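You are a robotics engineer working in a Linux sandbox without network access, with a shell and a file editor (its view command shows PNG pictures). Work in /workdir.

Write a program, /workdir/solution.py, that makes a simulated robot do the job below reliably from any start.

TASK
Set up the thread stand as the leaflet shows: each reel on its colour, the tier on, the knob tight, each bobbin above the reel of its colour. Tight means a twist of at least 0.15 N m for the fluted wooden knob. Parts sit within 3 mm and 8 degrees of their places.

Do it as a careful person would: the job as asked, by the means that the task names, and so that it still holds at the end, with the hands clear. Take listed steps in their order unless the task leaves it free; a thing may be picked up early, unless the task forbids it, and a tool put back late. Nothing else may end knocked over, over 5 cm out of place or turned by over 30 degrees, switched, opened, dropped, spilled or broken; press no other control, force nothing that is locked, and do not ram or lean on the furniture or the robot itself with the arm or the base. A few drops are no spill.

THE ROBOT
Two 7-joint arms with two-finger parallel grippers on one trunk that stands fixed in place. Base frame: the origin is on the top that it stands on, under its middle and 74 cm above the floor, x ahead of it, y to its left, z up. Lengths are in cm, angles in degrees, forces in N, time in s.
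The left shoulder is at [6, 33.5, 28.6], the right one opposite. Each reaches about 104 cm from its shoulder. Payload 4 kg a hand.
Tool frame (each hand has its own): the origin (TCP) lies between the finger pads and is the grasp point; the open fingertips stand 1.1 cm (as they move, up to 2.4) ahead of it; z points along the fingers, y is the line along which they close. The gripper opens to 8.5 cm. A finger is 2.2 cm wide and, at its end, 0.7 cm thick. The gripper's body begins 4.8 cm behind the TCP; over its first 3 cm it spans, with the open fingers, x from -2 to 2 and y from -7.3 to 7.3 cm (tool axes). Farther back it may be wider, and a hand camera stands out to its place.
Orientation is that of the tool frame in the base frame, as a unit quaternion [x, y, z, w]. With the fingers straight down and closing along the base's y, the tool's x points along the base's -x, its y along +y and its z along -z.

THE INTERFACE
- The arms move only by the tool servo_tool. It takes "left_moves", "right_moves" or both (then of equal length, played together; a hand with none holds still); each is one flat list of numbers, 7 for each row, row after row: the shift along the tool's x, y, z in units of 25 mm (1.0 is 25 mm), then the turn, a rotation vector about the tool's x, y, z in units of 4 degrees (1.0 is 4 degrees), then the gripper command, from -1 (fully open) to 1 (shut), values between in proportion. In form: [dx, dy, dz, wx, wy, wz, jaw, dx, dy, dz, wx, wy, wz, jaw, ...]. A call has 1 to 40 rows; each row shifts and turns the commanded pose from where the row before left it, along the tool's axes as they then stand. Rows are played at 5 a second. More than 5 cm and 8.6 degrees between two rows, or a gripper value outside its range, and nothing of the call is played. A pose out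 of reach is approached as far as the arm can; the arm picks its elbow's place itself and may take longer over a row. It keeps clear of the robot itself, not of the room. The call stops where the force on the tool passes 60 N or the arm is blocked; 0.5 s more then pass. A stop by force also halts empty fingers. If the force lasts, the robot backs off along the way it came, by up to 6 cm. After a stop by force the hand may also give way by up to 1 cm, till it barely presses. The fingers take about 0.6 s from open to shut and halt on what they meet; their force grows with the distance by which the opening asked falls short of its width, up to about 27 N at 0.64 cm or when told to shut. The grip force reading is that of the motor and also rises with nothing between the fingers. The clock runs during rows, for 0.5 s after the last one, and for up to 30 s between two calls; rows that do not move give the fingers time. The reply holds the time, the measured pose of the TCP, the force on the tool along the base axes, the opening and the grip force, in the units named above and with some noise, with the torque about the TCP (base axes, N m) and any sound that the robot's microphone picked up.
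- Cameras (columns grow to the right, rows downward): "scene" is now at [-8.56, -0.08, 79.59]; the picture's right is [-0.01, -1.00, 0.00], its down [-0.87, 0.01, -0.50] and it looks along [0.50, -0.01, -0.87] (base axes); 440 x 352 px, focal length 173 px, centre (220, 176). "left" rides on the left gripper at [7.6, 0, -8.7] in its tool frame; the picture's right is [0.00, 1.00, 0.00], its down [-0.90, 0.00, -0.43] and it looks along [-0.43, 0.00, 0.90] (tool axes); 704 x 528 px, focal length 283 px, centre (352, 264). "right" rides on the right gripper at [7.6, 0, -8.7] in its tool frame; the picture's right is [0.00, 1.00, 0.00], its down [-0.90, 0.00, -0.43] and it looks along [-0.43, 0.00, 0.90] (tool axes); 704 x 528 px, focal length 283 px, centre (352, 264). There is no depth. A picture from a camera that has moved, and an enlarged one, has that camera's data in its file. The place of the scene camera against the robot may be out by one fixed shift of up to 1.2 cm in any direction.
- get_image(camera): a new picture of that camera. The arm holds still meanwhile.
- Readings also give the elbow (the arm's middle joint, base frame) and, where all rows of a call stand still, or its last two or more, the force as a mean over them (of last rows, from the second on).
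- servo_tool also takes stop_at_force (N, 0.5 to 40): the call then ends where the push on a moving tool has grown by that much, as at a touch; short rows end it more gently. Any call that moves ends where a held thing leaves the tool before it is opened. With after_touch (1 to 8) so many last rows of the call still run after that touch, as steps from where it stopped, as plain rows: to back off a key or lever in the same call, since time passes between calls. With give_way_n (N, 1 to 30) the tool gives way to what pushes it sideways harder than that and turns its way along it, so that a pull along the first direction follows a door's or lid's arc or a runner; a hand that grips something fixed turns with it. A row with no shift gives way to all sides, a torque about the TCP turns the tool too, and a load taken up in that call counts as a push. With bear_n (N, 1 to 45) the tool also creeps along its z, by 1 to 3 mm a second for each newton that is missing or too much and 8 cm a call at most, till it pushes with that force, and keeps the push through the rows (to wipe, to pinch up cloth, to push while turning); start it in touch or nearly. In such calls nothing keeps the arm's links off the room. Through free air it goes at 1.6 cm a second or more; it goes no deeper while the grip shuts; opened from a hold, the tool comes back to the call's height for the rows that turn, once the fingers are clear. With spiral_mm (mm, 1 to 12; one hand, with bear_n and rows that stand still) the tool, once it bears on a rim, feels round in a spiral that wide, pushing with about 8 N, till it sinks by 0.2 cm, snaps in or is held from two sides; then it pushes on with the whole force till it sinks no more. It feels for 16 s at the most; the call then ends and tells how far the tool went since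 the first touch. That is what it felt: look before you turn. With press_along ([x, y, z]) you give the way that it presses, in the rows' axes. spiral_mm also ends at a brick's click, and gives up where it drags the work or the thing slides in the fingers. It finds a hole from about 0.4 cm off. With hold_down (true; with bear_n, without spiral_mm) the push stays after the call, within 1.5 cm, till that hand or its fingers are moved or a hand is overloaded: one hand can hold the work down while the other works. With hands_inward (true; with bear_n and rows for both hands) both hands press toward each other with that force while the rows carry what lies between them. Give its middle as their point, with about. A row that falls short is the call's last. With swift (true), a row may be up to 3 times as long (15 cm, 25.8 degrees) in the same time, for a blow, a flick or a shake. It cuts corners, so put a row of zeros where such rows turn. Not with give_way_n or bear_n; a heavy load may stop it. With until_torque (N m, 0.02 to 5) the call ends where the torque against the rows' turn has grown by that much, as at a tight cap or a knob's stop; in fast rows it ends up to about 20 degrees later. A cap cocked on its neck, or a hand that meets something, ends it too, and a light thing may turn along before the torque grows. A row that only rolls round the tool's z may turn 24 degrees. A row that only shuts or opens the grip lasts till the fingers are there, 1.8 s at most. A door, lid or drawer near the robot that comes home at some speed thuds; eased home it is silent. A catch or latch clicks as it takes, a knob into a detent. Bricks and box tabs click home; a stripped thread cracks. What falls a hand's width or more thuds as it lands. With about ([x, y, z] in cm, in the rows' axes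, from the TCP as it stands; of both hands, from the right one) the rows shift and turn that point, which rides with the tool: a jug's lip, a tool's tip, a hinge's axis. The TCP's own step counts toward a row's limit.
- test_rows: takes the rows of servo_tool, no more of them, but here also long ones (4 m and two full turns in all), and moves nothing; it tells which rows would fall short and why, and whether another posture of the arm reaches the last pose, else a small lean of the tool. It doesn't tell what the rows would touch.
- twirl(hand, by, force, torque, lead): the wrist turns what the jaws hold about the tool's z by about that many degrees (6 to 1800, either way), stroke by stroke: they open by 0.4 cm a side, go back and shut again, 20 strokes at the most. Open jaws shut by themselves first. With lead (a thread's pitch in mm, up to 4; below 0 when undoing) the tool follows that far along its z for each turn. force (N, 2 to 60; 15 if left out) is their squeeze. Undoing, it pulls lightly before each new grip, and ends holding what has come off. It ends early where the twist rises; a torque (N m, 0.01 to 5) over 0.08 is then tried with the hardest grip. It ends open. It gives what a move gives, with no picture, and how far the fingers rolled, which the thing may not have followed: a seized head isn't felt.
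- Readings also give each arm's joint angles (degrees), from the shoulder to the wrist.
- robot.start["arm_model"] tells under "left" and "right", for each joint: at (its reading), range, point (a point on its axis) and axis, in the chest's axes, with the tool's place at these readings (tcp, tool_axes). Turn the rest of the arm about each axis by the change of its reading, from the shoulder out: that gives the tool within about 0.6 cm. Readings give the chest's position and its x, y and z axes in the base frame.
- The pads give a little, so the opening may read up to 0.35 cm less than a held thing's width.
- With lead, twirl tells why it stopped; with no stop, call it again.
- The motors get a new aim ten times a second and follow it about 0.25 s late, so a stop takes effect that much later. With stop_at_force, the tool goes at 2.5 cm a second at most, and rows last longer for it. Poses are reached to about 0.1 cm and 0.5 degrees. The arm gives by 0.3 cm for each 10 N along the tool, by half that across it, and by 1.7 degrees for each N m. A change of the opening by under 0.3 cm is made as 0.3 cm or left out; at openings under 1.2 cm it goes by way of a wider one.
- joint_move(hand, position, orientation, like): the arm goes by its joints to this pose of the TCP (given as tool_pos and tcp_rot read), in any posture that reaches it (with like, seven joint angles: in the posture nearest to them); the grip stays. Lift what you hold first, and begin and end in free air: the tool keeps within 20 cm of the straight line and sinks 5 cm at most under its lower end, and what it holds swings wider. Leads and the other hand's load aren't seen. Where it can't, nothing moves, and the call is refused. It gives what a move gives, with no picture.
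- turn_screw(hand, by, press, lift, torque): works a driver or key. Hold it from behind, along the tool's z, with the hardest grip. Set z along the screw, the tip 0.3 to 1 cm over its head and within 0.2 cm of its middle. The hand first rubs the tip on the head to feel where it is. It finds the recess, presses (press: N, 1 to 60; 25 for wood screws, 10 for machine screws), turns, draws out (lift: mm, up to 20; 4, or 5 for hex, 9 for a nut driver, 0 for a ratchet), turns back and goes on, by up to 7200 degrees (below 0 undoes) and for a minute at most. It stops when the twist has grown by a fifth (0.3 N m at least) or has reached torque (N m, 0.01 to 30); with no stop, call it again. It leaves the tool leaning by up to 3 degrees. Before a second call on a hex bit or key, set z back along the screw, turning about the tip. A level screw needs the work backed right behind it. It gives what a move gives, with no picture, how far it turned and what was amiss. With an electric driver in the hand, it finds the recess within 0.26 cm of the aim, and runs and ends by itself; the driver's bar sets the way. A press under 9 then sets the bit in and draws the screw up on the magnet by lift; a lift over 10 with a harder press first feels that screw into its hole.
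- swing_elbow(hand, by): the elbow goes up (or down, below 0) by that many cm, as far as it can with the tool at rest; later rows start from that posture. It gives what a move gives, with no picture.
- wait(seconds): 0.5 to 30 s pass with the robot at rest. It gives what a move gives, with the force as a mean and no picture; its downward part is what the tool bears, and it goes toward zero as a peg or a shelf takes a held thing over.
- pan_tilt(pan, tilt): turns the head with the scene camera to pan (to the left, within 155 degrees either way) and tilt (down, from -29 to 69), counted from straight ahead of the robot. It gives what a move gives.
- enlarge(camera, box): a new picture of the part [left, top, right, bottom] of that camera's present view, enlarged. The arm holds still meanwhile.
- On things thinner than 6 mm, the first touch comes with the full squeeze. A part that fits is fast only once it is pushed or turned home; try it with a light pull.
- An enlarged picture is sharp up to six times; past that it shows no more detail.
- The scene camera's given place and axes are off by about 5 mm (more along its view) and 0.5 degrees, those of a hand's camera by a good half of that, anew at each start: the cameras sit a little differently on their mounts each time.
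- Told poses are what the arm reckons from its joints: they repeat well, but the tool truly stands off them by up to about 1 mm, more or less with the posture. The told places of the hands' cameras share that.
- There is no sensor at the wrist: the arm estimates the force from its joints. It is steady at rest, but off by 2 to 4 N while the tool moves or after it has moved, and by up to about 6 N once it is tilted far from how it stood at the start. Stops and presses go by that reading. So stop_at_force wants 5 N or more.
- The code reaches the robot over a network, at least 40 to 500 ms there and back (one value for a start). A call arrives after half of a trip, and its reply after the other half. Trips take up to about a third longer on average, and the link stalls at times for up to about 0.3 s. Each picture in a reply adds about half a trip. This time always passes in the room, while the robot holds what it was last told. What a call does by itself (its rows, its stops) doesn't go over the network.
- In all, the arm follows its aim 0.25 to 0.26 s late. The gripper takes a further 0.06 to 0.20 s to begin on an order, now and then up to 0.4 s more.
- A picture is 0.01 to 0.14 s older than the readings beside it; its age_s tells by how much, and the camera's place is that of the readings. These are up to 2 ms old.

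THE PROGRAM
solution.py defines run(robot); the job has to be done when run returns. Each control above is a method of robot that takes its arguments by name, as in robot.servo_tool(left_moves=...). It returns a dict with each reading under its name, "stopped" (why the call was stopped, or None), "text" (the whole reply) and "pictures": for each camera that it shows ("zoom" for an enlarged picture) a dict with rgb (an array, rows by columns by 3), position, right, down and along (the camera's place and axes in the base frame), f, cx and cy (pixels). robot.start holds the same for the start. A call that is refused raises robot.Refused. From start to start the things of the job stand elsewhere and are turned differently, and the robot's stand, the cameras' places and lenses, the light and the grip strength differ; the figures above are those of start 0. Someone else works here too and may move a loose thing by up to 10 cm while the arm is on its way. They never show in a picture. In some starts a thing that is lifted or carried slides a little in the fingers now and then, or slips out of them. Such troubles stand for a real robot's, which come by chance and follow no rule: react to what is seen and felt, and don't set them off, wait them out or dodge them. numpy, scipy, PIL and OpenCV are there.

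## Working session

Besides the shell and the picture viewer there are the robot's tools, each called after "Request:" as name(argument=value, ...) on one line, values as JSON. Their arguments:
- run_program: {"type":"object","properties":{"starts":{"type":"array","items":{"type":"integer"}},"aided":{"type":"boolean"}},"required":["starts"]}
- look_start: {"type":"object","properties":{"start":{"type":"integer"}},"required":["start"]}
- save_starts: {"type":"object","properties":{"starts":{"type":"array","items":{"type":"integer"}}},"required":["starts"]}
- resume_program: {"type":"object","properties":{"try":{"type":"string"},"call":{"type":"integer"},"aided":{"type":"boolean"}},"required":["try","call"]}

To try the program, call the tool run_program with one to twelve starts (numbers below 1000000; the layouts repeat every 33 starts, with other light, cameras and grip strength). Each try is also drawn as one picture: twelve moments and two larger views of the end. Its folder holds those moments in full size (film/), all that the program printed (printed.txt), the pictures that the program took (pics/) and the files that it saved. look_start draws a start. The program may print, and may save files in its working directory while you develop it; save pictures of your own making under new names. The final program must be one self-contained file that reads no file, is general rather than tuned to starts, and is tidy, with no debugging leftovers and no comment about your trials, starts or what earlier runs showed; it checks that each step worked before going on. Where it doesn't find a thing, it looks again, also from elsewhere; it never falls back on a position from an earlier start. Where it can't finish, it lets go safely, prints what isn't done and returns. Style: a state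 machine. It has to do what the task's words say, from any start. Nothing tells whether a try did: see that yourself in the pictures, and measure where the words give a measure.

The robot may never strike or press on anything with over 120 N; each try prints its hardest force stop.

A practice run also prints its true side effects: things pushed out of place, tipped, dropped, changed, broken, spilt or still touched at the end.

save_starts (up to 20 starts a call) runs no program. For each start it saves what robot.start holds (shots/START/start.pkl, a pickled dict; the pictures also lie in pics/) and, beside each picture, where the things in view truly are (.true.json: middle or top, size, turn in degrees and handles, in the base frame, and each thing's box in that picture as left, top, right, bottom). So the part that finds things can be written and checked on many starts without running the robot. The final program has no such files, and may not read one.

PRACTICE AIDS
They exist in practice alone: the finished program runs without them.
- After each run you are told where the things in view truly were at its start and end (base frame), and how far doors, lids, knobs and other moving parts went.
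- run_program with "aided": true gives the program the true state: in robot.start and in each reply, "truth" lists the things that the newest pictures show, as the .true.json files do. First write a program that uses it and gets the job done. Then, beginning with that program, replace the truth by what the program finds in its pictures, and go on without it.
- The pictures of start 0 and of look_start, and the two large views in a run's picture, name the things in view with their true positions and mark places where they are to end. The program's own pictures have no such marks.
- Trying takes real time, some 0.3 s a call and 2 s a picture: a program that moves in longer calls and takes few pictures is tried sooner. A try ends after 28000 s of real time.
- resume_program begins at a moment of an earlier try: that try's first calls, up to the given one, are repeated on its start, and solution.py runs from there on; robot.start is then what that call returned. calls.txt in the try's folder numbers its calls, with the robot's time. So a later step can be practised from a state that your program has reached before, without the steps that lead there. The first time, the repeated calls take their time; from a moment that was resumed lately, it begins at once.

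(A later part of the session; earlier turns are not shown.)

```bash
cd /workdir && md5sum solution.py && wc -l solution.py && ls runs | tail -15 && sed -n 1,60p solution.py
```

```text
2cfc20026ca5a36a06012abda96241f4  solution.py
2118 solution.py
023_start65
024_start37
025_start66
025_start67
025_start68
025_start71
025_start72
025_start75
025_start77
025_start78
025_start79
025_start80
025_start81
025_start82
026_start64
"""Sets up the thread stand: reels, tier, knob and bobbins, in the leaflet's order.

Lengths are in cm, angles in degrees, places in the robot's base frame.
"""
import collections
import copy
import enum
import functools
import itertools
from dataclasses import dataclass, field

import cv2
import numpy as np
from scipy.spatial.transform import Rotation


# ------------------------------------------------------------------ geometry

UP = np.array([0., 0., 1.])


def first(entry):
    return entry[0]


def unit(v):
    return v / (np.linalg.norm(v, axis=-1, keepdims=True) + 1e-12)


def wrap(angle, period=360.):
    return (angle + period / 2) % period - period / 2


def bearing(v):
    return float(np.degrees(np.arctan2(v[1], v[0])))


def between(a, b):
    """The angle between two directions."""
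    return float(np.degrees(np.arccos(np.clip(unit(a) @ unit(b), -1, 1))))


def towards(azimuth, lean=90.):
    """The direction that leans from straight up to that azimuth."""
    a, t = np.radians([azimuth, lean])
    return np.array([np.cos(a) * np.sin(t), np.sin(a) * np.sin(t), np.cos(t)])


def turn(axis, angle):
    return Rotation.from_rotvec(np.radians(angle) * unit(np.asarray(axis, float))).as_matrix()


def swing(a, b):
    """The shortest turn that takes direction a to direction b."""
    axis = np.cross(a, b)
    return turn(axis if np.linalg.norm(axis) > 1e-6 else [1, 0, 0], between(a, b))


def frame(heading, tilt=0., roll=0.):
    """Tool axes: fingers down and the camera on the heading's side; a tilt lifts the camera."""
```

Request:
run_program(starts=[83,84,85,86,87,88,89,90,92,93,94,95], aided=false)

```text
start 83: the program ran to its end; ended at 1004 s after 503 calls; force stops 0; side effects: none; picture: runs/027_start83/film.png
truly, at the start (base frame, cm): thread stand base middle [46.1, -4.8, 6.8], turned 135.0 degrees; bobbin tier middle [29.6, 7.7, 2.4], turned 135.0 degrees; red cotton reel middle [57.8, -15.1, 3.3], turned -11.0 degrees; red wound bobbin middle [22.7, 14.5, 1.7], turned 106.0 degrees; orange cotton reel middle [57.6, -24.6, 3.3], turned -91.0 degrees; orange wound bobbin middle [47.2, 14.8, 1.7], turned -107.0 degrees; yellow cotton reel middle [47.6, -25.4, 1.3], turned 139.0 degrees; yellow wound bobbin middle [56.0, 11.5, 1.0], turned -51.0 degrees; green cotton reel middle [77.3, -21.4, 2.2], turned 118.0 degrees; green wound bobbin middle [36.6, 17.3, 1.7], turned 156.0 degrees; blue cotton reel middle [64.2, -24.2, 3.3], turned -23.0 degrees; blue wound bobbin middle [26.8, 25.2, 0.6], turned 96.0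 degrees; purple cotton reel middle [62.4, -35.7, 2.2], turned -117.0 degrees; purple wound bobbin middle [43.1, 8.8, 1.7], turned -129.0 degrees; pink cotton reel middle [73.0, -14.3, 3.3], turned 92.0 degrees; pink wound bobbin middle [57.8, 4.7, 1.7], turned -80.0 degrees
truly, at the end (base frame, cm): thread stand base middle [46.1, -4.8, 6.8], turned 135.0 degrees; bobbin tier middle [46.1, -4.8, 9.8], turned 135.0 degrees; red cotton reel middle [50.3, -0.5, 4.9], turned -38.0 degrees; red wound bobbin middle [49.6, -1.3, 9.8], turned 137.0 degrees; orange cotton reel middle [46.1, 1.2, 4.9], turned -27.0 degrees; orange wound bobbin middle [46.0, 0.0, 9.8], turned -150.0 degrees; yellow cotton reel middle [41.8, -0.5, 4.9], turned 0.0 degrees; yellow wound bobbin middle [42.6, -1.4, 9.8], turned -121.0 degrees; green cotton reel middle [40.1, -4.8, 4.9], turned 116.0 degrees; green wound bobbin middle [41.1, -4.9, 9.8], turned 82.0 degrees; blue cotton reel middle [41.8, -9.0, 4.9], turned 4.0 degrees; blue wound bobbin middle [42.6, -8.3, 9.8], turned 94.0 degrees; purple cotton reel middle [46.0, -10.8, 4.9], turned -10.0 degrees; purple wound bobbin middle [46.1, -9.7, 9.8], turned -154.0 degrees; pink cotton reel middle [50.4, -9.0, 4.9], turned 22.0 degrees; pink wound bobbin middle [49.5, -8.3, 9.8], turned 48.0 degrees
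The thread stand is set up.

start 84: the program ran to its end; ended at 2838 s after 1227 calls; force stops 0; side effects: none; picture: runs/027_start84/film.png
truly, at the start (base frame, cm): thread stand base middle [63.9, -18.1, 6.8], turned -180.0 degrees; bobbin tier middle [83.9, -13.9, 2.4], turned -91.0 degrees; red cotton reel middle [52.1, -25.9, 3.3], turned -38.0 degrees; red wound bobbin middle [96.9, -19.5, 0.6], turned -19.0 degrees; orange cotton reel middle [43.8, -27.7, 3.3], turned -30.0 degrees; orange wound bobbin middle [75.5, -25.8, 1.7], turned 52.0 degrees; yellow cotton reel middle [37.8, -15.0, 3.3], turned -166.0 degrees; yellow wound bobbin middle [83.7, -38.4, 0.6], turned -162.0 degrees; green cotton reel middle [31.6, -33.3, 2.2], turned 160.0 degrees; green wound bobbin middle [58.7, -33.9, 1.7], turned -39.0 degrees; blue cotton reel middle [38.0, -21.9, 3.3], turned -2.0 degrees; blue wound bobbin middle [104.4, -27.1, 0.6], turned 73.0 degrees; purple cotton reel middle [36.3, -6.5, 1.3], turned 180.0 degrees; purple wound bobbin middle [68.1, -32.9, 1.7], turned -95.0 degrees; pink cotton reel middle [32.6, -38.5, 1.3], turned -10.0 degrees; pink wound bobbin middle [53.1, -36.7, 0.6], turned 38.0 degrees
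truly, at the end (base frame, cm): thread stand base middle [63.9, -18.1, 6.8], turned -180.0 degrees; bobbin tier middle [83.9, -13.9, 2.4], turned -91.0 degrees; red cotton reel middle [63.9, -12.2, 4.9], turned -40.0 degrees; red wound bobbin middle [96.9, -19.5, 0.6], turned -19.0 degrees; orange cotton reel middle [59.6, -13.8, 4.9], turned -75.0 degrees; orange wound bobbin middle [75.5, -25.8, 1.7], turned 52.0 degrees; yellow cotton reel middle [57.9, -18.1, 4.9], turned 90.0 degrees; yellow wound bobbin middle [83.7, -38.4, 0.6], turned -162.0 degrees; green cotton reel middle [59.7, -22.3, 4.9], turned 127.0 degrees; green wound bobbin middle [58.7, -33.9, 1.7], turned -39.0 degrees; blue cotton reel middle [38.0, -21.9, 3.3], turned -3.0 degrees; blue wound bobbin middle [104.4, -27.1, 0.6], turned 73.0 degrees; purple cotton reel middle [36.3, -6.5, 1.3], turned 180.0 degrees; purple wound bobbin middle [68.1, -32.9, 1.7], turned -96.0 degrees; pink cotton reel middle [38.9, -31.9, 2.4], turned -13.0 degrees; pink wound bobbin middle [53.1, -36.7, 0.6], turned 38.0 degrees
SURVEY: the left camera does not show the base clearly
CARRY: the yellow reel has slipped out of the fingers
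SEARCH: the pink reel is not to be seen
Not done: fit the pink reel, fit the purple reel, fit the blue reel, fit the tier, fit the knob, fit the green bobbin, fit the yellow bobbin, fit the orange bobbin, fit the red bobbin, fit the black bobbin, fit the pink bobbin, fit the purple bobbin, fit the blue bobbin, tighten the knob

start 85: the program ran to its end; ended at 874 s after 485 calls; force stops 0; side effects: none; picture: runs/027_start85/film.png
truly, at the start (base frame, cm): thread stand base middle [49.2, 14.0, 6.8], turned 90.0 degrees; bobbin tier middle [46.2, 38.4, 2.4], turned -120.0 degrees; red cotton reel middle [48.7, 2.3, 3.3], turned 154.0 degrees; red wound bobbin middle [44.1, 50.6, 0.6], turned -6.0 degrees; orange cotton reel middle [42.0, -19.6, 1.3], turned -11.0 degrees; orange wound bobbin middle [42.2, 26.9, 1.7], turned -4.0 degrees; yellow cotton reel middle [64.3, -6.9, 3.3], turned -178.0 degrees; yellow wound bobbin middle [60.6, 8.4, 1.7], turned -10.0 degrees; green cotton reel middle [64.5, -21.6, 1.3], turned -8.0 degrees; green wound bobbin middle [61.4, 13.4, 1.7], turned 3.0 degrees; blue cotton reel middle [53.8, -14.4, 3.3], turned 126.0 degrees; blue wound bobbin middle [62.9, 44.7, 1.7], turned 171.0 degrees; purple cotton reel middle [36.9, -11.2, 2.2], turned 99.0 degrees; purple wound bobbin middle [65.3, 13.9, 1.7], turned 111.0 degrees; pink cotton reel middle [49.6, -8.9, 3.3], turned -39.0 degrees; pink wound bobbin middle [67.5, 19.5, 1.0], turned -88.0 degrees
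truly, at the end (base frame, cm): thread stand base middle [49.2, 14.0, 6.8], turned 89.0 degrees; bobbin tier middle [49.2, 14.0, 9.8], turned -91.0 degrees; red cotton reel middle [55.2, 14.0, 4.9], turned 106.0 degrees; red wound bobbin middle [54.2, 13.9, 9.8], turned -37.0 degrees; orange cotton reel middle [53.5, 18.2, 4.9], turned 13.0 degrees; orange wound bobbin middle [52.7, 17.4, 9.8], turned -42.0 degrees; yellow cotton reel middle [49.2, 20.0, 4.9], turned -60.0 degrees; yellow wound bobbin middle [49.3, 18.8, 9.8], turned 59.0 degrees; green cotton reel middle [45.0, 18.3, 4.9], turned -26.0 degrees; green wound bobbin middle [45.8, 17.4, 9.8], turned 1.0 degrees; blue cotton reel middle [43.2, 14.0, 4.9], turned 82.0 degrees; blue wound bobbin middle [44.3, 14.0, 9.8], turned 167.0 degrees; purple cotton reel middle [44.9, 9.8, 4.9], turned 102.0 degrees; purple wound bobbin middle [45.8, 10.6, 9.8], turned 77.0 degrees; pink cotton reel middle [49.2, 8.0, 4.9], turned -60.0 degrees; pink wound bobbin middle [49.2, 9.0, 9.8], turned -36.0 degrees
The thread stand is set up.

start 86: the program ran to its end; ended at 792 s after 431 calls; force stops 0; side effects: none; picture: runs/027_start86/film.png
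truly, at the start (base frame, cm): thread stand base middle [49.2, 9.0, 6.8], turned 90.0 degrees; bobbin tier middle [44.1, 34.1, 2.4], turned -126.0 degrees; red cotton reel middle [55.5, -2.4, 3.3], turned -63.0 degrees; red wound bobbin middle [43.1, 45.9, 0.6], turned 141.0 degrees; orange cotton reel middle [62.3, -8.6, 3.3], turned -80.0 degrees; orange wound bobbin middle [57.2, 20.2, 1.7], turned -101.0 degrees; yellow cotton reel middle [42.9, 21.6, 3.3], turned -67.0 degrees; yellow wound bobbin middle [36.8, 18.1, 1.0], turned 99.0 degrees; green cotton reel middle [63.0, -21.3, 3.3], turned -58.0 degrees; blue cotton reel middle [53.2, -21.7, 3.3], turned -106.0 degrees; blue wound bobbin middle [56.8, 49.4, 0.6], turned -15.0 degrees; purple cotton reel middle [40.8, -25.0, 2.2], turned 36.0 degrees; purple wound bobbin middle [56.4, 30.3, 1.7], turned 75.0 degrees; pink cotton reel middle [61.8, 1.0, 3.3], turned -37.0 degrees; pink wound bobbin middle [60.4, 11.9, 1.7], turned 41.0 degrees; black cotton reel middle [53.0, -12.9, 3.3], turned 105.0 degrees
truly, at the end (base frame, cm): thread stand base middle [49.2, 9.0, 6.8], turned 90.0 degrees; bobbin tier middle [49.2, 9.0, 9.8], turned 180.0 degrees; red cotton reel middle [55.2, 9.0, 4.9], turned -109.0 degrees; red wound bobbin middle [54.1, 9.0, 9.8], turned 99.0 degrees; orange cotton reel middle [53.5, 13.3, 4.9], turned -50.0 degrees; orange wound bobbin middle [52.6, 12.5, 9.8], turned -123.0 degrees; yellow cotton reel middle [49.3, 15.0, 4.9], turned -64.0 degrees; yellow wound bobbin middle [49.2, 13.9, 9.8], turned 170.0 degrees; green cotton reel middle [44.9, 13.3, 4.9], turned -59.0 degrees; green wound bobbin middle [45.8, 12.5, 9.8], turned 67.0 degrees; blue cotton reel middle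 [43.2, 9.0, 4.9], turned -83.0 degrees; blue wound bobbin middle [44.3, 9.1, 9.8], turned -57.0 degrees; purple cotton reel middle [45.0, 4.8, 4.9], turned 86.0 degrees; purple wound bobbin middle [45.8, 5.6, 9.8], turned 58.0 degrees; pink cotton reel middle [49.3, 3.0, 4.9], turned -43.0 degrees; pink wound bobbin middle [49.1, 4.1, 9.8], turned 91.0 degrees
The thread stand is set up.

start 87: the program ran to its end; ended at 965 s after 498 calls; force stops 0; side effects: none; picture: runs/027_start87/film.png
truly, at the start (base frame, cm): thread stand base middle [44.2, 9.0, 6.8], turned 90.0 degrees; bobbin tier middle [41.4, 29.5, 2.4], turned 90.0 degrees; red cotton reel middle [46.3, -2.9, 3.3], turned -158.0 degrees; red wound bobbin middle [58.8, 48.7, 0.6], turned -90.0 degrees; orange cotton reel middle [31.6, -8.5, 1.8], turned 59.0 degrees; orange wound bobbin middle [62.0, 8.7, 0.6], turned -145.0 degrees; yellow cotton reel middle [51.2, -8.3, 3.3], turned -135.0 degrees; yellow wound bobbin middle [42.2, 19.8, 1.7], turned 95.0 degrees; green cotton reel middle [57.1, -18.2, 3.3], turned 25.0 degrees; green wound bobbin middle [51.2, 22.4, 1.7], turned -161.0 degrees; blue cotton reel middle [50.1, -18.5, 3.3], turned -12.0 degrees; blue wound bobbin middle [54.1, 47.3, 0.6], turned 45.0 degrees; purple cotton reel middle [36.5, -25.3, 1.3], turned 14.0 degrees; purple wound bobbin middle [55.6, 18.3, 1.7], turned -155.0 degrees; pink cotton reel middle [56.7, 3.3, 3.3], turned 149.0 degrees; pink wound bobbin middle [60.3, 18.0, 1.7], turned 56.0 degrees
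truly, at the end (base frame, cm): thread stand base middle [44.1, 9.0, 6.8], turned 89.0 degrees; bobbin tier middle [44.2, 9.0, 9.8], turned 89.0 degrees; red cotton reel middle [50.2, 8.9, 4.9], turned 141.0 degrees; red wound bobbin middle [49.1, 8.9, 9.8], turned 161.0 degrees; orange cotton reel middle [48.5, 13.2, 4.9], turned -149.0 degrees; orange wound bobbin middle [47.7, 12.4, 9.8], turned -139.0 degrees; yellow cotton reel middle [44.3, 15.0, 4.9], turned -62.0 degrees; yellow wound bobbin middle [44.2, 13.9, 9.8], turned 31.0 degrees; green cotton reel middle [39.9, 13.2, 4.9], turned 41.0 degrees; green wound bobbin middle [40.8, 12.5, 9.8], turned -158.0 degrees; blue cotton reel middle [38.2, 9.1, 4.9], turned -9.0 degrees; blue wound bobbin middle [39.3, 9.0, 9.8], turned 6.0 degrees; purple cotton reel middle [39.9, 4.8, 4.9], turned -113.0 degrees; purple wound bobbin middle [40.7, 5.6, 9.8], turned -11.0 degrees; pink cotton reel middle [44.1, 3.1, 4.9], turned 120.0 degrees; pink wound bobbin middle [44.1, 4.1, 9.8], turned 40.0 degrees
CARRY: the red bobbin has slipped out of the fingers
The thread stand is set up.

start 88: the program ran to its end; ended at 1135 s after 597 calls; force stops 0; side effects: none; picture: runs/027_start88/film.png
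truly, at the start (base frame, cm): thread stand base middle [47.4, -1.8, 6.8], turned -139.0 degrees; bobbin tier middle [54.3, 18.9, 2.4], turned 94.0 degrees; red cotton reel middle [35.8, -9.0, 3.3], turned 45.0 degrees; red wound bobbin middle [70.3, 25.2, 0.6], turned -95.0 degrees; orange cotton reel middle [33.4, -16.3, 3.3], turned -173.0 degrees; orange wound bobbin middle [70.3, 7.5, 1.7], turned -26.0 degrees; yellow cotton reel middle [34.4, 12.8, 1.3], turned 46.0 degrees; yellow wound bobbin middle [58.3, 6.0, 1.7], turned 45.0 degrees; green cotton reel middle [35.0, -29.5, 3.3], turned 34.0 degrees; green wound bobbin middle [65.8, 6.1, 1.7], turned 45.0 degrees; blue cotton reel middle [26.4, -20.6, 3.3], turned -155.0 degrees; blue wound bobbin middle [78.3, 11.5, 1.0], turned 46.0 degrees; purple cotton reel middle [11.6, -12.7, 1.3], turned -47.0 degrees; purple wound bobbin middle [66.4, 11.9, 1.7], turned -46.0 degrees; pink cotton reel middle [39.6, -21.9, 3.3], turned 69.0 degrees; pink wound bobbin middle [70.8, 0.9, 0.6], turned -166.0 degrees
truly, at the end (base frame, cm): thread stand base middle [47.3, -1.9, 6.8], turned -139.0 degrees; bobbin tier middle [47.3, -1.9, 9.8], turned 130.0 degrees; red cotton reel middle [43.5, 2.7, 4.9], turned 25.0 degrees; red wound bobbin middle [44.1, 1.8, 9.8], turned 172.0 degrees; orange cotton reel middle [41.4, -1.4, 4.9], turned -104.0 degrees; orange wound bobbin middle [42.4, -1.5, 9.8], turned -75.0 degrees; yellow cotton reel middle [42.7, -5.8, 4.9], turned 45.0 degrees; yellow wound bobbin middle [43.6, -5.1, 9.8], turned 17.0 degrees; green cotton reel middle [46.8, -7.8, 4.9], turned 73.0 degrees; green wound bobbin middle [47.0, -6.8, 9.8], turned 61.0 degrees; blue cotton reel middle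 [51.2, -6.5, 4.9], turned -172.0 degrees; blue wound bobbin middle [50.6, -5.6, 9.8], turned 72.0 degrees; purple cotton reel middle [53.3, -2.4, 4.9], turned -103.0 degrees; purple wound bobbin middle [52.2, -2.3, 9.8], turned -83.0 degrees; pink cotton reel middle [51.9, 2.1, 4.9], turned 56.0 degrees; pink wound bobbin middle [51.1, 1.3, 9.8], turned 19.0 degrees
CARRY: the knob has slipped out of the fingers
CARRY: the pink bobbin has slipped out of the fingers
The thread stand is set up.

start 89: the program ran to its end; ended at 981 s after 533 calls; force stops 0; side effects: none; picture: runs/027_start89/film.png
truly, at the start (base frame, cm): thread stand base middle [49.2, -6.0, 6.8], turned 90.0 degrees; bobbin tier middle [44.2, 12.8, 2.4], turned 54.0 degrees; red cotton reel middle [51.7, -21.0, 3.3], turned 90.0 degrees; red wound bobbin middle [46.1, 24.1, 1.7], turned 153.0 degrees; orange cotton reel middle [63.0, -3.2, 3.3], turned -57.0 degrees; orange wound bobbin middle [62.1, 1.5, 1.7], turned 179.0 degrees; yellow cotton reel middle [65.3, -26.4, 3.3], turned 6.0 degrees; yellow wound bobbin middle [67.3, 13.8, 1.0], turned -87.0 degrees; green cotton reel middle [68.9, -40.3, 1.3], turned -165.0 degrees; green wound bobbin middle [58.5, 11.0, 1.7], turned 2.0 degrees; blue cotton reel middle [47.3, -35.9, 3.3], turned -138.0 degrees; blue wound bobbin middle [68.8, 21.5, 0.6], turned -127.0 degrees; purple cotton reel middle [43.3, -41.2, 2.2], turned 11.0 degrees; purple wound bobbin middle [65.1, -9.7, 1.7], turned -103.0 degrees; pink cotton reel middle [44.9, -27.6, 3.3], turned 160.0 degrees; pink wound bobbin middle [56.4, 7.1, 1.7], turned -147.0 degrees
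truly, at the end (base frame, cm): thread stand base middle [49.1, -6.0, 6.8], turned 89.0 degrees; bobbin tier middle [49.1, -5.9, 9.8], turned 88.0 degrees; red cotton reel middle [55.1, -6.1, 4.9], turned 67.0 degrees; red wound bobbin middle [54.0, -6.1, 9.8], turned 114.0 degrees; orange cotton reel middle [53.4, -1.8, 4.9], turned 2.0 degrees; orange wound bobbin middle [52.7, -2.6, 9.8], turned 177.0 degrees; yellow cotton reel middle [49.2, 0.0, 4.9], turned 3.0 degrees; yellow wound bobbin middle [49.3, -1.1, 9.8], turned 2.0 degrees; green cotton reel middle [45.0, -1.6, 4.9], turned -110.0 degrees; green wound bobbin middle [45.8, -2.4, 9.8], turned -6.0 degrees; blue cotton reel middle [43.1, -5.9, 4.9], turned -172.0 degrees; blue wound bobbin middle [44.3, -5.9, 9.8], turned -140.0 degrees; purple cotton reel middle [44.8, -10.1, 4.9], turned 19.0 degrees; purple wound bobbin middle [45.6, -9.3, 9.8], turned -59.0 degrees; pink cotton reel middle [49.0, -11.9, 4.9], turned -91.0 degrees; pink wound bobbin middle [49.0, -10.9, 9.8], turned 174.0 degrees
GRASP: the fingers did not close on the orange bobbin
The thread stand is set up.

start 90: the program ran to its end; ended at 929 s after 437 calls; force stops 0; side effects: none; picture: runs/027_start90/film.png
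truly, at the start (base frame, cm): thread stand base middle [49.2, 4.0, 6.8], turned 90.0 degrees; bobbin tier middle [46.4, 24.5, 2.4], turned 90.0 degrees; red cotton reel middle [48.3, -10.0, 3.3], turned -2.0 degrees; red wound bobbin middle [65.2, 34.3, 1.7], turned -119.0 degrees; orange cotton reel middle [63.7, -11.7, 3.3], turned -1.0 degrees; orange wound bobbin middle [40.7, 15.7, 1.7], turned 154.0 degrees; yellow cotton reel middle [57.5, -9.0, 3.3], turned -109.0 degrees; yellow wound bobbin middle [66.5, 11.0, 1.1], turned -91.0 degrees; green cotton reel middle [65.2, -28.5, 2.2], turned 53.0 degrees; green wound bobbin middle [60.6, 11.4, 1.7], turned 61.0 degrees; blue cotton reel middle [49.6, -23.3, 3.3], turned 168.0 degrees; blue wound bobbin middle [53.7, 43.7, 0.6], turned 115.0 degrees; purple cotton reel middle [36.1, -22.9, 2.2], turned -3.0 degrees; purple wound bobbin middle [63.1, 24.8, 1.7], turned 106.0 degrees; pink cotton reel middle [44.2, -16.9, 3.3], turned 169.0 degrees; pink wound bobbin middle [59.1, 19.3, 1.7], turned -44.0 degrees
truly, at the end (base frame, cm): thread stand base middle [49.2, 4.0, 6.8], turned 90.0 degrees; bobbin tier middle [49.2, 4.0, 9.8], turned 90.0 degrees; red cotton reel middle [55.2, 4.0, 4.9], turned -54.0 degrees; red wound bobbin middle [54.1, 4.0, 9.8], turned -158.0 degrees; orange cotton reel middle [53.4, 8.2, 4.9], turned -29.0 degrees; orange wound bobbin middle [52.7, 7.5, 9.8], turned 143.0 degrees; yellow cotton reel middle [49.2, 10.0, 4.9], turned -14.0 degrees; yellow wound bobbin middle [49.3, 8.9, 9.8], turned -38.0 degrees; green cotton reel middle [45.0, 8.3, 4.9], turned 49.0 degrees; green wound bobbin middle [45.8, 7.5, 9.8], turned 41.0 degrees; blue cotton reel middle [43.2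, 4.0, 4.9], turned 164.0 degrees; blue wound bobbin middle [44.3, 4.1, 9.8], turned 127.0 degrees; purple cotton reel middle [45.0, -0.2, 4.9], turned -29.0 degrees; purple wound bobbin middle [45.8, 0.6, 9.8], turned 67.0 degrees; pink cotton reel middle [49.2, -2.0, 4.9], turned -79.0 degrees; pink wound bobbin middle [49.3, -0.9, 9.8], turned -33.0 degrees
The thread stand is set up.

start 92: the program ran to its end; ended at 1109 s after 613 calls; force stops 0; side effects: none; picture: runs/027_start92/film.png
truly, at the start (base frame, cm): thread stand base middle [49.2, -6.0, 6.8], turned 90.0 degrees; bobbin tier middle [46.4, 14.5, 2.4], turned 90.0 degrees; red cotton reel middle [45.3, -21.4, 3.3], turned -115.0 degrees; red wound bobbin middle [43.0, 24.3, 1.7], turned -25.0 degrees; orange cotton reel middle [68.1, -22.9, 1.3], turned 85.0 degrees; orange wound bobbin middle [59.7, 16.3, 1.7], turned 10.0 degrees; yellow cotton reel middle [52.7, -27.5, 3.3], turned 153.0 degrees; yellow wound bobbin middle [66.5, 6.4, 1.1], turned -91.0 degrees; green cotton reel middle [63.8, -39.7, 1.3], turned 2.0 degrees; green wound bobbin middle [62.1, -9.5, 1.7], turned 48.0 degrees; blue cotton reel middle [51.7, -33.0, 3.3], turned 90.0 degrees; blue wound bobbin middle [53.7, 25.8, 1.1], turned -3.0 degrees; purple cotton reel middle [39.9, -41.2, 1.3], turned 8.0 degrees; purple wound bobbin middle [60.5, -0.4, 1.7], turned -96.0 degrees; pink cotton reel middle [62.0, -17.8, 3.3], turned -73.0 degrees; pink wound bobbin middle [63.1, -26.9, 1.7], turned 27.0 degrees
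truly, at the end (base frame, cm): thread stand base middle [49.1, -5.9, 6.8], turned 90.0 degrees; bobbin tier middle [49.1, -5.9, 9.8], turned 90.0 degrees; red cotton reel middle [55.1, -5.9, 4.9], turned -117.0 degrees; red wound bobbin middle [54.0, -5.9, 9.8], turned -62.0 degrees; orange cotton reel middle [53.4, -1.6, 4.9], turned 45.0 degrees; orange wound bobbin middle [52.6, -2.5, 9.8], turned -12.0 degrees; yellow cotton reel middle [49.2, 0.1, 4.9], turned -126.0 degrees; yellow wound bobbin middle [49.2, -1.0, 9.8], turned -43.0 degrees; green cotton reel middle [44.8, -1.6, 4.9], turned -17.0 degrees; green wound bobbin middle [45.7, -2.4, 9.8], turned 45.0 degrees; blue cotton reel middle [43.1, -6.0, 4.9], turned 113.0 degrees; blue wound bobbin middle [44.2, -5.8, 9.8], turned -78.0 degrees; purple cotton reel middle [44.9, -10.2, 4.9], turned 40.0 degrees; purple wound bobbin middle [45.7, -9.3, 9.8], turned -145.0 degrees; pink cotton reel middle [49.2, -11.9, 4.9], turned -68.0 degrees; pink wound bobbin middle [49.2, -10.8, 9.8], turned 122.0 degrees
CARRY: the green reel has slipped out of the fingers
The thread stand is set up.

start 93: the program ran to its end; ended at 1014 s after 529 calls; force stops 0; side effects: none; picture: runs/027_start93/film.png
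truly, at the start (base frame, cm): thread stand base middle [64.0, -19.2, 6.8], turned 0.0 degrees; bobbin tier middle [85.7, -15.6, 2.4], turned -42.0 degrees; red cotton reel middle [49.4, -22.9, 3.3], turned 34.0 degrees; red wound bobbin middle [101.1, -30.0, 0.6], turned -94.0 degrees; orange cotton reel middle [44.6, -31.7, 3.3], turned -28.0 degrees; orange wound bobbin middle [75.0, -36.6, 1.1], turned 52.0 degrees; yellow cotton reel middle [43.3, -9.5, 3.3], turned 132.0 degrees; yellow wound bobbin middle [72.9, -32.2, 1.7], turned 33.0 degrees; green cotton reel middle [34.3, -30.9, 3.3], turned -62.0 degrees; green wound bobbin middle [88.8, -35.4, 1.7], turned 118.0 degrees; blue cotton reel middle [38.6, -23.0, 3.3], turned -49.0 degrees; blue wound bobbin middle [93.8, -34.4, 1.7], turned -73.0 degrees; purple cotton reel middle [31.6, -10.8, 2.2], turned 30.0 degrees; purple wound bobbin middle [68.8, -31.0, 1.7], turned 82.0 degrees; pink cotton reel middle [51.7, -10.3, 3.3], turned -174.0 degrees; pink wound bobbin middle [67.1, -37.4, 1.0], turned -179.0 degrees
truly, at the end (base frame, cm): thread stand base middle [64.0, -19.2, 6.8], turned 0.0 degrees; bobbin tier middle [64.0, -19.1, 9.8], turned 0.0 degrees; red cotton reel middle [64.0, -25.2, 4.9], turned 141.0 degrees; red wound bobbin middle [64.0, -24.1, 9.8], turned -52.0 degrees; orange cotton reel middle [68.3, -23.4, 4.9], turned -68.0 degrees; orange wound bobbin middle [67.5, -22.6, 9.8], turned 80.0 degrees; yellow cotton reel middle [70.0, -19.2, 4.9], turned 107.0 degrees; yellow wound bobbin middle [68.9, -19.1, 9.8], turned 58.0 degrees; green cotton reel middle [68.2, -15.0, 4.9], turned -23.0 degrees; green wound bobbin middle [67.5, -15.7, 9.8], turned 52.0 degrees; blue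 cotton reel middle [64.0, -13.1, 4.9], turned -60.0 degrees; blue wound bobbin middle [64.1, -14.2, 9.8], turned -140.0 degrees; purple cotton reel middle [59.8, -15.0, 4.9], turned -20.0 degrees; purple wound bobbin middle [60.6, -15.7, 9.8], turned 31.0 degrees; pink cotton reel middle [58.0, -19.2, 4.9], turned 137.0 degrees; pink wound bobbin middle [59.1, -19.1, 9.8], turned -121.0 degrees
CARRY: the blue reel has slipped out of the fingers
The thread stand is set up.

start 94: the program ran to its end; ended at 990 s after 497 calls; force stops 0; side effects: none; picture: runs/027_start94/film.png
truly, at the start (base frame, cm): thread stand base middle [49.2, -6.0, 6.8], turned 90.0 degrees; bobbin tier middle [46.4, 10.2, 2.4], turned 178.0 degrees; red cotton reel middle [56.0, -19.0, 3.3], turned 31.0 degrees; red wound bobbin middle [47.6, 28.6, 0.6], turned -117.0 degrees; orange cotton reel middle [59.8, -27.2, 3.3], turned 90.0 degrees; orange wound bobbin middle [67.4, 12.9, 1.0], turned 79.0 degrees; yellow cotton reel middle [34.9, -26.0, 1.3], turned 84.0 degrees; yellow wound bobbin middle [63.9, -19.1, 1.7], turned -84.0 degrees; green cotton reel middle [67.9, -34.4, 1.3], turned 90.0 degrees; green wound bobbin middle [68.5, 9.7, 0.6], turned 3.0 degrees; blue cotton reel middle [51.7, -33.0, 3.3], turned 90.0 degrees; blue wound bobbin middle [62.7, 24.8, 1.7], turned 31.0 degrees; purple cotton reel middle [40.3, -39.7, 2.2], turned 3.0 degrees; purple wound bobbin middle [61.1, -6.2, 1.7], turned -93.0 degrees; pink cotton reel middle [43.5, -17.5, 3.3], turned -148.0 degrees; pink wound bobbin middle [59.0, 11.3, 1.7], turned 74.0 degrees
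truly, at the end (base frame, cm): thread stand base middle [49.2, -6.0, 6.8], turned 90.0 degrees; bobbin tier middle [49.2, -5.9, 9.8], turned -180.0 degrees; red cotton reel middle [55.2, -6.0, 4.9], turned -9.0 degrees; red wound bobbin middle [54.1, -5.9, 9.8], turned -148.0 degrees; orange cotton reel middle [53.5, -1.7, 4.9], turned 139.0 degrees; orange wound bobbin middle [52.6, -2.5, 9.8], turned 43.0 degrees; yellow cotton reel middle [49.3, 0.0, 4.9], turned 160.0 degrees; yellow wound bobbin middle [49.1, -1.1, 9.8], turned 19.0 degrees; green cotton reel middle [44.9, -1.7, 4.9], turned 44.0 degrees; green wound bobbin middle [45.7, -2.5, 9.8], turned 3.0 degrees; blue cotton reel middle [43.2, -6.0, 4.9], turned 67.0 degrees; blue wound bobbin middle [44.3, -5.9, 9.8], turned 30.0 degrees; purple cotton reel middle [44.9, -10.2, 4.9], turned 73.0 degrees; purple wound bobbin middle [45.8, -9.4, 9.8], turned -110.0 degrees; pink cotton reel middle [49.2, -12.0, 4.9], turned -147.0 degrees; pink wound bobbin middle [49.2, -10.8, 9.8], turned 82.0 degrees
The thread stand is set up.

start 95: the program ran to its end; ended at 1025 s after 460 calls; force stops 0; side effects: none; picture: runs/027_start95/film.png
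truly, at the start (base frame, cm): thread stand base middle [47.8, 1.5, 6.8], turned 99.0 degrees; bobbin tier middle [46.8, 20.4, 2.4], turned 175.0 degrees; red cotton reel middle [55.4, -11.3, 3.3], turned 17.0 degrees; red wound bobbin middle [62.5, 41.4, 0.6], turned 82.0 degrees; orange cotton reel middle [45.5, -25.0, 3.3], turned 159.0 degrees; orange wound bobbin middle [68.7, 24.6, 0.6], turned 63.0 degrees; yellow cotton reel middle [64.5, -11.8, 3.3], turned -131.0 degrees; yellow wound bobbin middle [65.2, 7.5, 1.7], turned -93.0 degrees; green cotton reel middle [60.1, -31.5, 1.3], turned -178.0 degrees; green wound bobbin middle [62.2, 20.9, 1.7], turned 90.0 degrees; blue cotton reel middle [53.3, -25.2, 3.3], turned 12.0 degrees; blue wound bobbin middle [56.6, 36.9, 0.6], turned 72.0 degrees; purple cotton reel middle [40.2, -29.5, 2.2], turned 117.0 degrees; purple wound bobbin middle [58.0, 20.2, 1.7], turned 79.0 degrees; pink cotton reel middle [56.5, -17.1, 3.3], turned -141.0 degrees; pink wound bobbin middle [64.5, 11.8, 1.7], turned 165.0 degrees
truly, at the end (base frame, cm): thread stand base middle [47.8, 1.5, 6.8], turned 99.0 degrees; bobbin tier middle [47.8, 1.5, 9.8], turned -171.0 degrees; red cotton reel middle [53.8, 2.4, 4.9], turned -36.0 degrees; red wound bobbin middle [52.6, 2.3, 9.8], turned 60.0 degrees; orange cotton reel middle [51.3, 6.4, 4.9], turned 134.0 degrees; orange wound bobbin middle [50.7, 5.4, 9.8], turned 95.0 degrees; yellow cotton reel middle [46.8, 7.3, 4.9], turned -38.0 degrees; yellow wound bobbin middle [47.0, 6.3, 9.8], turned -169.0 degrees; green cotton reel middle [42.9, 4.9, 4.9], turned 151.0 degrees; green wound bobbin middle [43.8, 4.3, 9.8], turned 40.0 degrees; blue cotton reel middle [41.9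, 0.5, 4.9], turned -2.0 degrees; blue wound bobbin middle [43.0, 0.7, 9.8], turned 9.0 degrees; purple cotton reel middle [44.3, -3.5, 4.9], turned -150.0 degrees; purple wound bobbin middle [45.0, -2.5, 9.8], turned -157.0 degrees; pink cotton reel middle [48.8, -4.4, 4.9], turned -30.0 degrees; pink wound bobbin middle [48.6, -3.4, 9.8], turned 113.0 degrees
GRASP: the fingers did not close on the blue reel
The thread stand is set up.
```

```bash
cd /workdir && md5sum solution.py && ls runs/027_start84 && cat runs/027_start84/printed.txt && wc -l runs/027_start84/calls.txt && ls runs/027_start84/pics | wc -l && head -30 runs/027_start84/calls.txt | cut -c1-200
```

```text
2cfc20026ca5a36a06012abda96241f4  solution.py
calls.txt
film
film.png
pics
printed.txt
solution.py
SURVEY: the left camera does not show the base clearly
CARRY: the yellow reel has slipped out of the fingers
SEARCH: the pink reel is not to be seen
Not done: fit the pink reel, fit the purple reel, fit the blue reel, fit the tier, fit the knob, fit the green bobbin, fit the yellow bobbin, fit the orange bobbin, fit the red bobbin, fit the black bobbin, fit the pink bobbin, fit the purple bobbin, fit the blue bobbin, tighten the knob
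1227 runs/027_start84/calls.txt
498
1 0.9 s servo_tool
2 8.8 s joint_move
3 10.0 s servo_tool
4 18.7 s joint_move
5 19.0 s get_image
6 21.3 s servo_tool
7 23.1 s servo_tool
8 24.9 s servo_tool
9 26.8 s servo_tool
10 28.4 s swing_elbow
11 29.6 s servo_tool
12 31.0 s swing_elbow
13 31.3 s get_image
14 33.0 s servo_tool
15 33.3 s enlarge
16 35.8 s servo_tool
17 37.2 s servo_tool
18 37.5 s enlarge
19 37.9 s get_image
20 40.2 s servo_tool
21 41.7 s swing_elbow
22 43.1 s servo_tool
23 44.5 s swing_elbow
24 44.8 s enlarge
25 45.3 s get_image
26 46.9 s servo_tool
27 52.7 s joint_move
28 53.7 s servo_tool
29 54.8 s joint_move
30 55.1 s get_image
```

View /workdir/runs/027_start84/film.png

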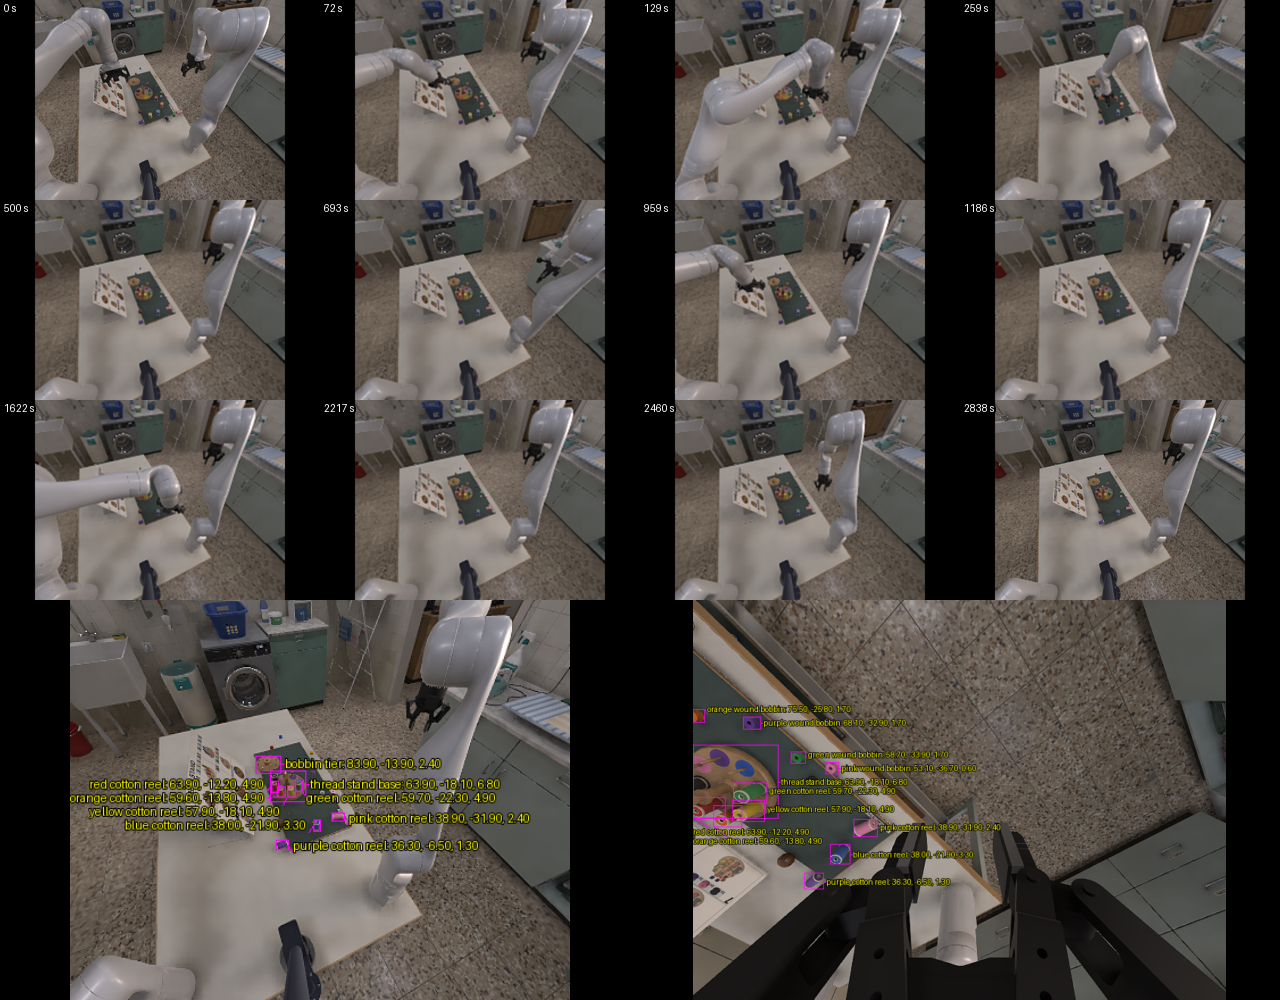

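```bash
cd /workdir && ls src dev && wc -l src/* && cat dev/lib.py | head -80
```

```text
dev:
base.py
build.py
collect1.py
ed.py
ev.py
lg.sh
lib.py
log.py
mats.json
measure.py
mont.py
resume.py
sum.sh
tools.py

src:
00_head.py
10_geometry.py
20_shapes.py
30_vision.py
40_body.py
45_scene.py
50_arm.py
55_finding.py
60_planning.py
65_crew.py
70_job.py
    14 src/00_head.py
   100 src/10_geometry.py
   236 src/20_shapes.py
   216 src/30_vision.py
    76 src/40_body.py
   147 src/45_scene.py
   251 src/50_arm.py
   280 src/55_finding.py
   244 src/60_planning.py
   215 src/65_crew.py
   319 src/70_job.py
  2098 total
"""dev helper: executes the src modules in this namespace"""
import glob,json,os,time,sys,pickle
for _f in sorted(glob.glob('/workdir/src/*.py')): exec(compile(open(_f).read(),_f,'exec'))
np.set_printoptions(precision=3,suppress=True,linewidth=200)
def pic(f):
    p=json.load(open(f[:-4]+'.json'));p['rgb']=cv2.imread(f)[:,:,::-1].copy();return p
def calpose(c): 
    return Pose(c[:3],Rotation.from_rotvec(c[3:6]).as_matrix())
def draw(view,items,scale=1):
    im=np.ascontiguousarray(np.clip(view.rgb,0,255).astype(np.uint8)[:,:,::-1])
    if scale!=1: im=cv2.resize(im,None,fx=scale,fy=scale,interpolation=cv2.INTER_CUBIC)
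    for it in items:
        shape,pose=it[:2]
        _,uv,_=trace(view,shape,pose)
        for u,v in (uv+.5)*scale-.5:
            if abs(u)<5e3 and abs(v)<5e3: cv2.circle(im,(int(u*16),int(v*16)),14,(255,255,0),-1,cv2.LINE_AA,4)
        if len(it)>2:
            u,v=view.project(pose.p)*scale
            if abs(u)<5e3 and abs(v)<5e3: cv2.putText(im,it[2],(int(u)-25,int(v)-22),0,.45,(0,255,255),1,cv2.LINE_AA)
    return im
def sheet(ims,cols,f,scale=1):
    ims=[cv2.resize(i,(int(704*scale),int(528*scale)),interpolation=cv2.INTER_AREA) for i in ims]
    while len(ims)%cols: ims.append(ims[0]*0)
    cv2.imwrite(f,np.vstack([np.hstack(ims[i:i+cols]) for i in range(0,len(ims),cols)]))
def fitdims(make,par,free,sets,reaches=(.2,.12,.08,.05,.03,.02,.02),dof=FREE,calw=1.):
    """sets: list of [views,pose,cal]; shape parameters, poses and camera mounts are fitted together"""
    par=dict(par)
    for reach in reaches:
        shape=make(**par);obs=[]
        for views,pose,cal in sets:
            o=[]
            for v in views:
                v.camera=v.told@calpose(cal)
                sh=copy.copy(shape);eye=pose.local(v.camera.p)
                sh.visible=lambda p,e:np.ones(len(p),bool)
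                P,uv,n=trace(v,sh,pose);vis=shape.visible(pose.local(P),eye)&v.shows(uv)
                off,st=v.edges_near(uv,n,max(1.5,reach*v.scale(pose.p)))
                o.append((eye,uv+off[:,None]*n,n,np.sqrt(st)*vis/v.scale(pose.p)))
            obs.append(o)
        def un(x):
            q=dict(par);q.update(zip(free,x));r=x[len(free):].reshape(-1,12);out=[]
            for (views,pose,cal),y in zip(sets,r):
                m=np.zeros(6);m[list(dof)]=1;d=y[:6]*m
                out.append([views,Pose(pose.p+d[:3],Rotation.from_rotvec(d[3:]).as_matrix()@pose.R),cal+y[6:]])
            return q,out,r
        def res(x):
            q,S,r=un(x);sh=make(**q);sh.visible=lambda p,e:np.ones(len(p),bool);out=[r[:,:6].ravel()*.01]
            for (views,pose,cal),o in zip(S,obs):
                out.append(cal/np.array([.2,.2,.4,.004,.004,.004])*.01*calw)
                for v,(eye,e,n,w) in zip(views,o):
                    v.camera=v.told@calpose(cal);P=sh.edges(eye)[0]
                    out.append(((v.project(pose.apply(P))-e)*n).sum(1)*w if len(P)==len(e) else w*0)
            return np.concatenate(out)
        r=least_squares(res,np.r_[[par[k] for k in free],np.zeros(12*len(sets))],loss='cauchy',f_scale=max(reach/4,.008),x_scale='jac',max_nfev=12)
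        par,S,_=un(r.x);sets[:]=S
    for views,pose,cal in sets:
        for v in views: v.camera=v.told@calpose(cal)
        print('pose',pose.p,pose.axis,'cal',cal)
    print({k:round(float(par[k]),3) for k in free});return par
def load_survey(d):
    D=pickle.load(open(d+'/survey.pkl','rb'));V=[]
    for t in D['tiles']:
        v=View.__new__(View);v.__dict__.update(t);v.pads=None;v.camera=Pose(*t['camera']);v.rgb=v.rgb.astype(np.float32);v.tone=np.log(v.rgb+25);V.append(v)
    sc=Scene();P={k:Pose(*p) for k,p in D['poses'].items()}
    sc.mat,sc.leaflet,sc.base,sc.tier.pose=P['mat'],P['leaflet'],P['base'],P['tier'];sc.floor=0
    return sc,V
def truth(s):
    T={}
    for c in('scene','left','right'):
        for t in json.load(open(f'shots/{s%33}/pics/000_{c}.true.json'))['things']: T[t['name']]=t
    return T
class _R: pass
def fake():
    r=_R();r.start=pickle.load(open('/workdir/shots/0/start.pkl','rb'));return r
def surveyed(d):
    sc,V=load_survey(d)
    if sc.mat.local(sc.leaflet.p)[1]<0: sc.mat=sc.mat.turned(turn(UP,180))
    crew=Crew(fake(),sc);crew.take_stand(V[8:],sc.base)
    for a in crew.arms: a.told=PARKING[a.side];a.parked=True
    note(sc,[e for v in V[:8] for e in spot_parts(sc,v,v.at_height(v.size/2,1.),20)])
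```

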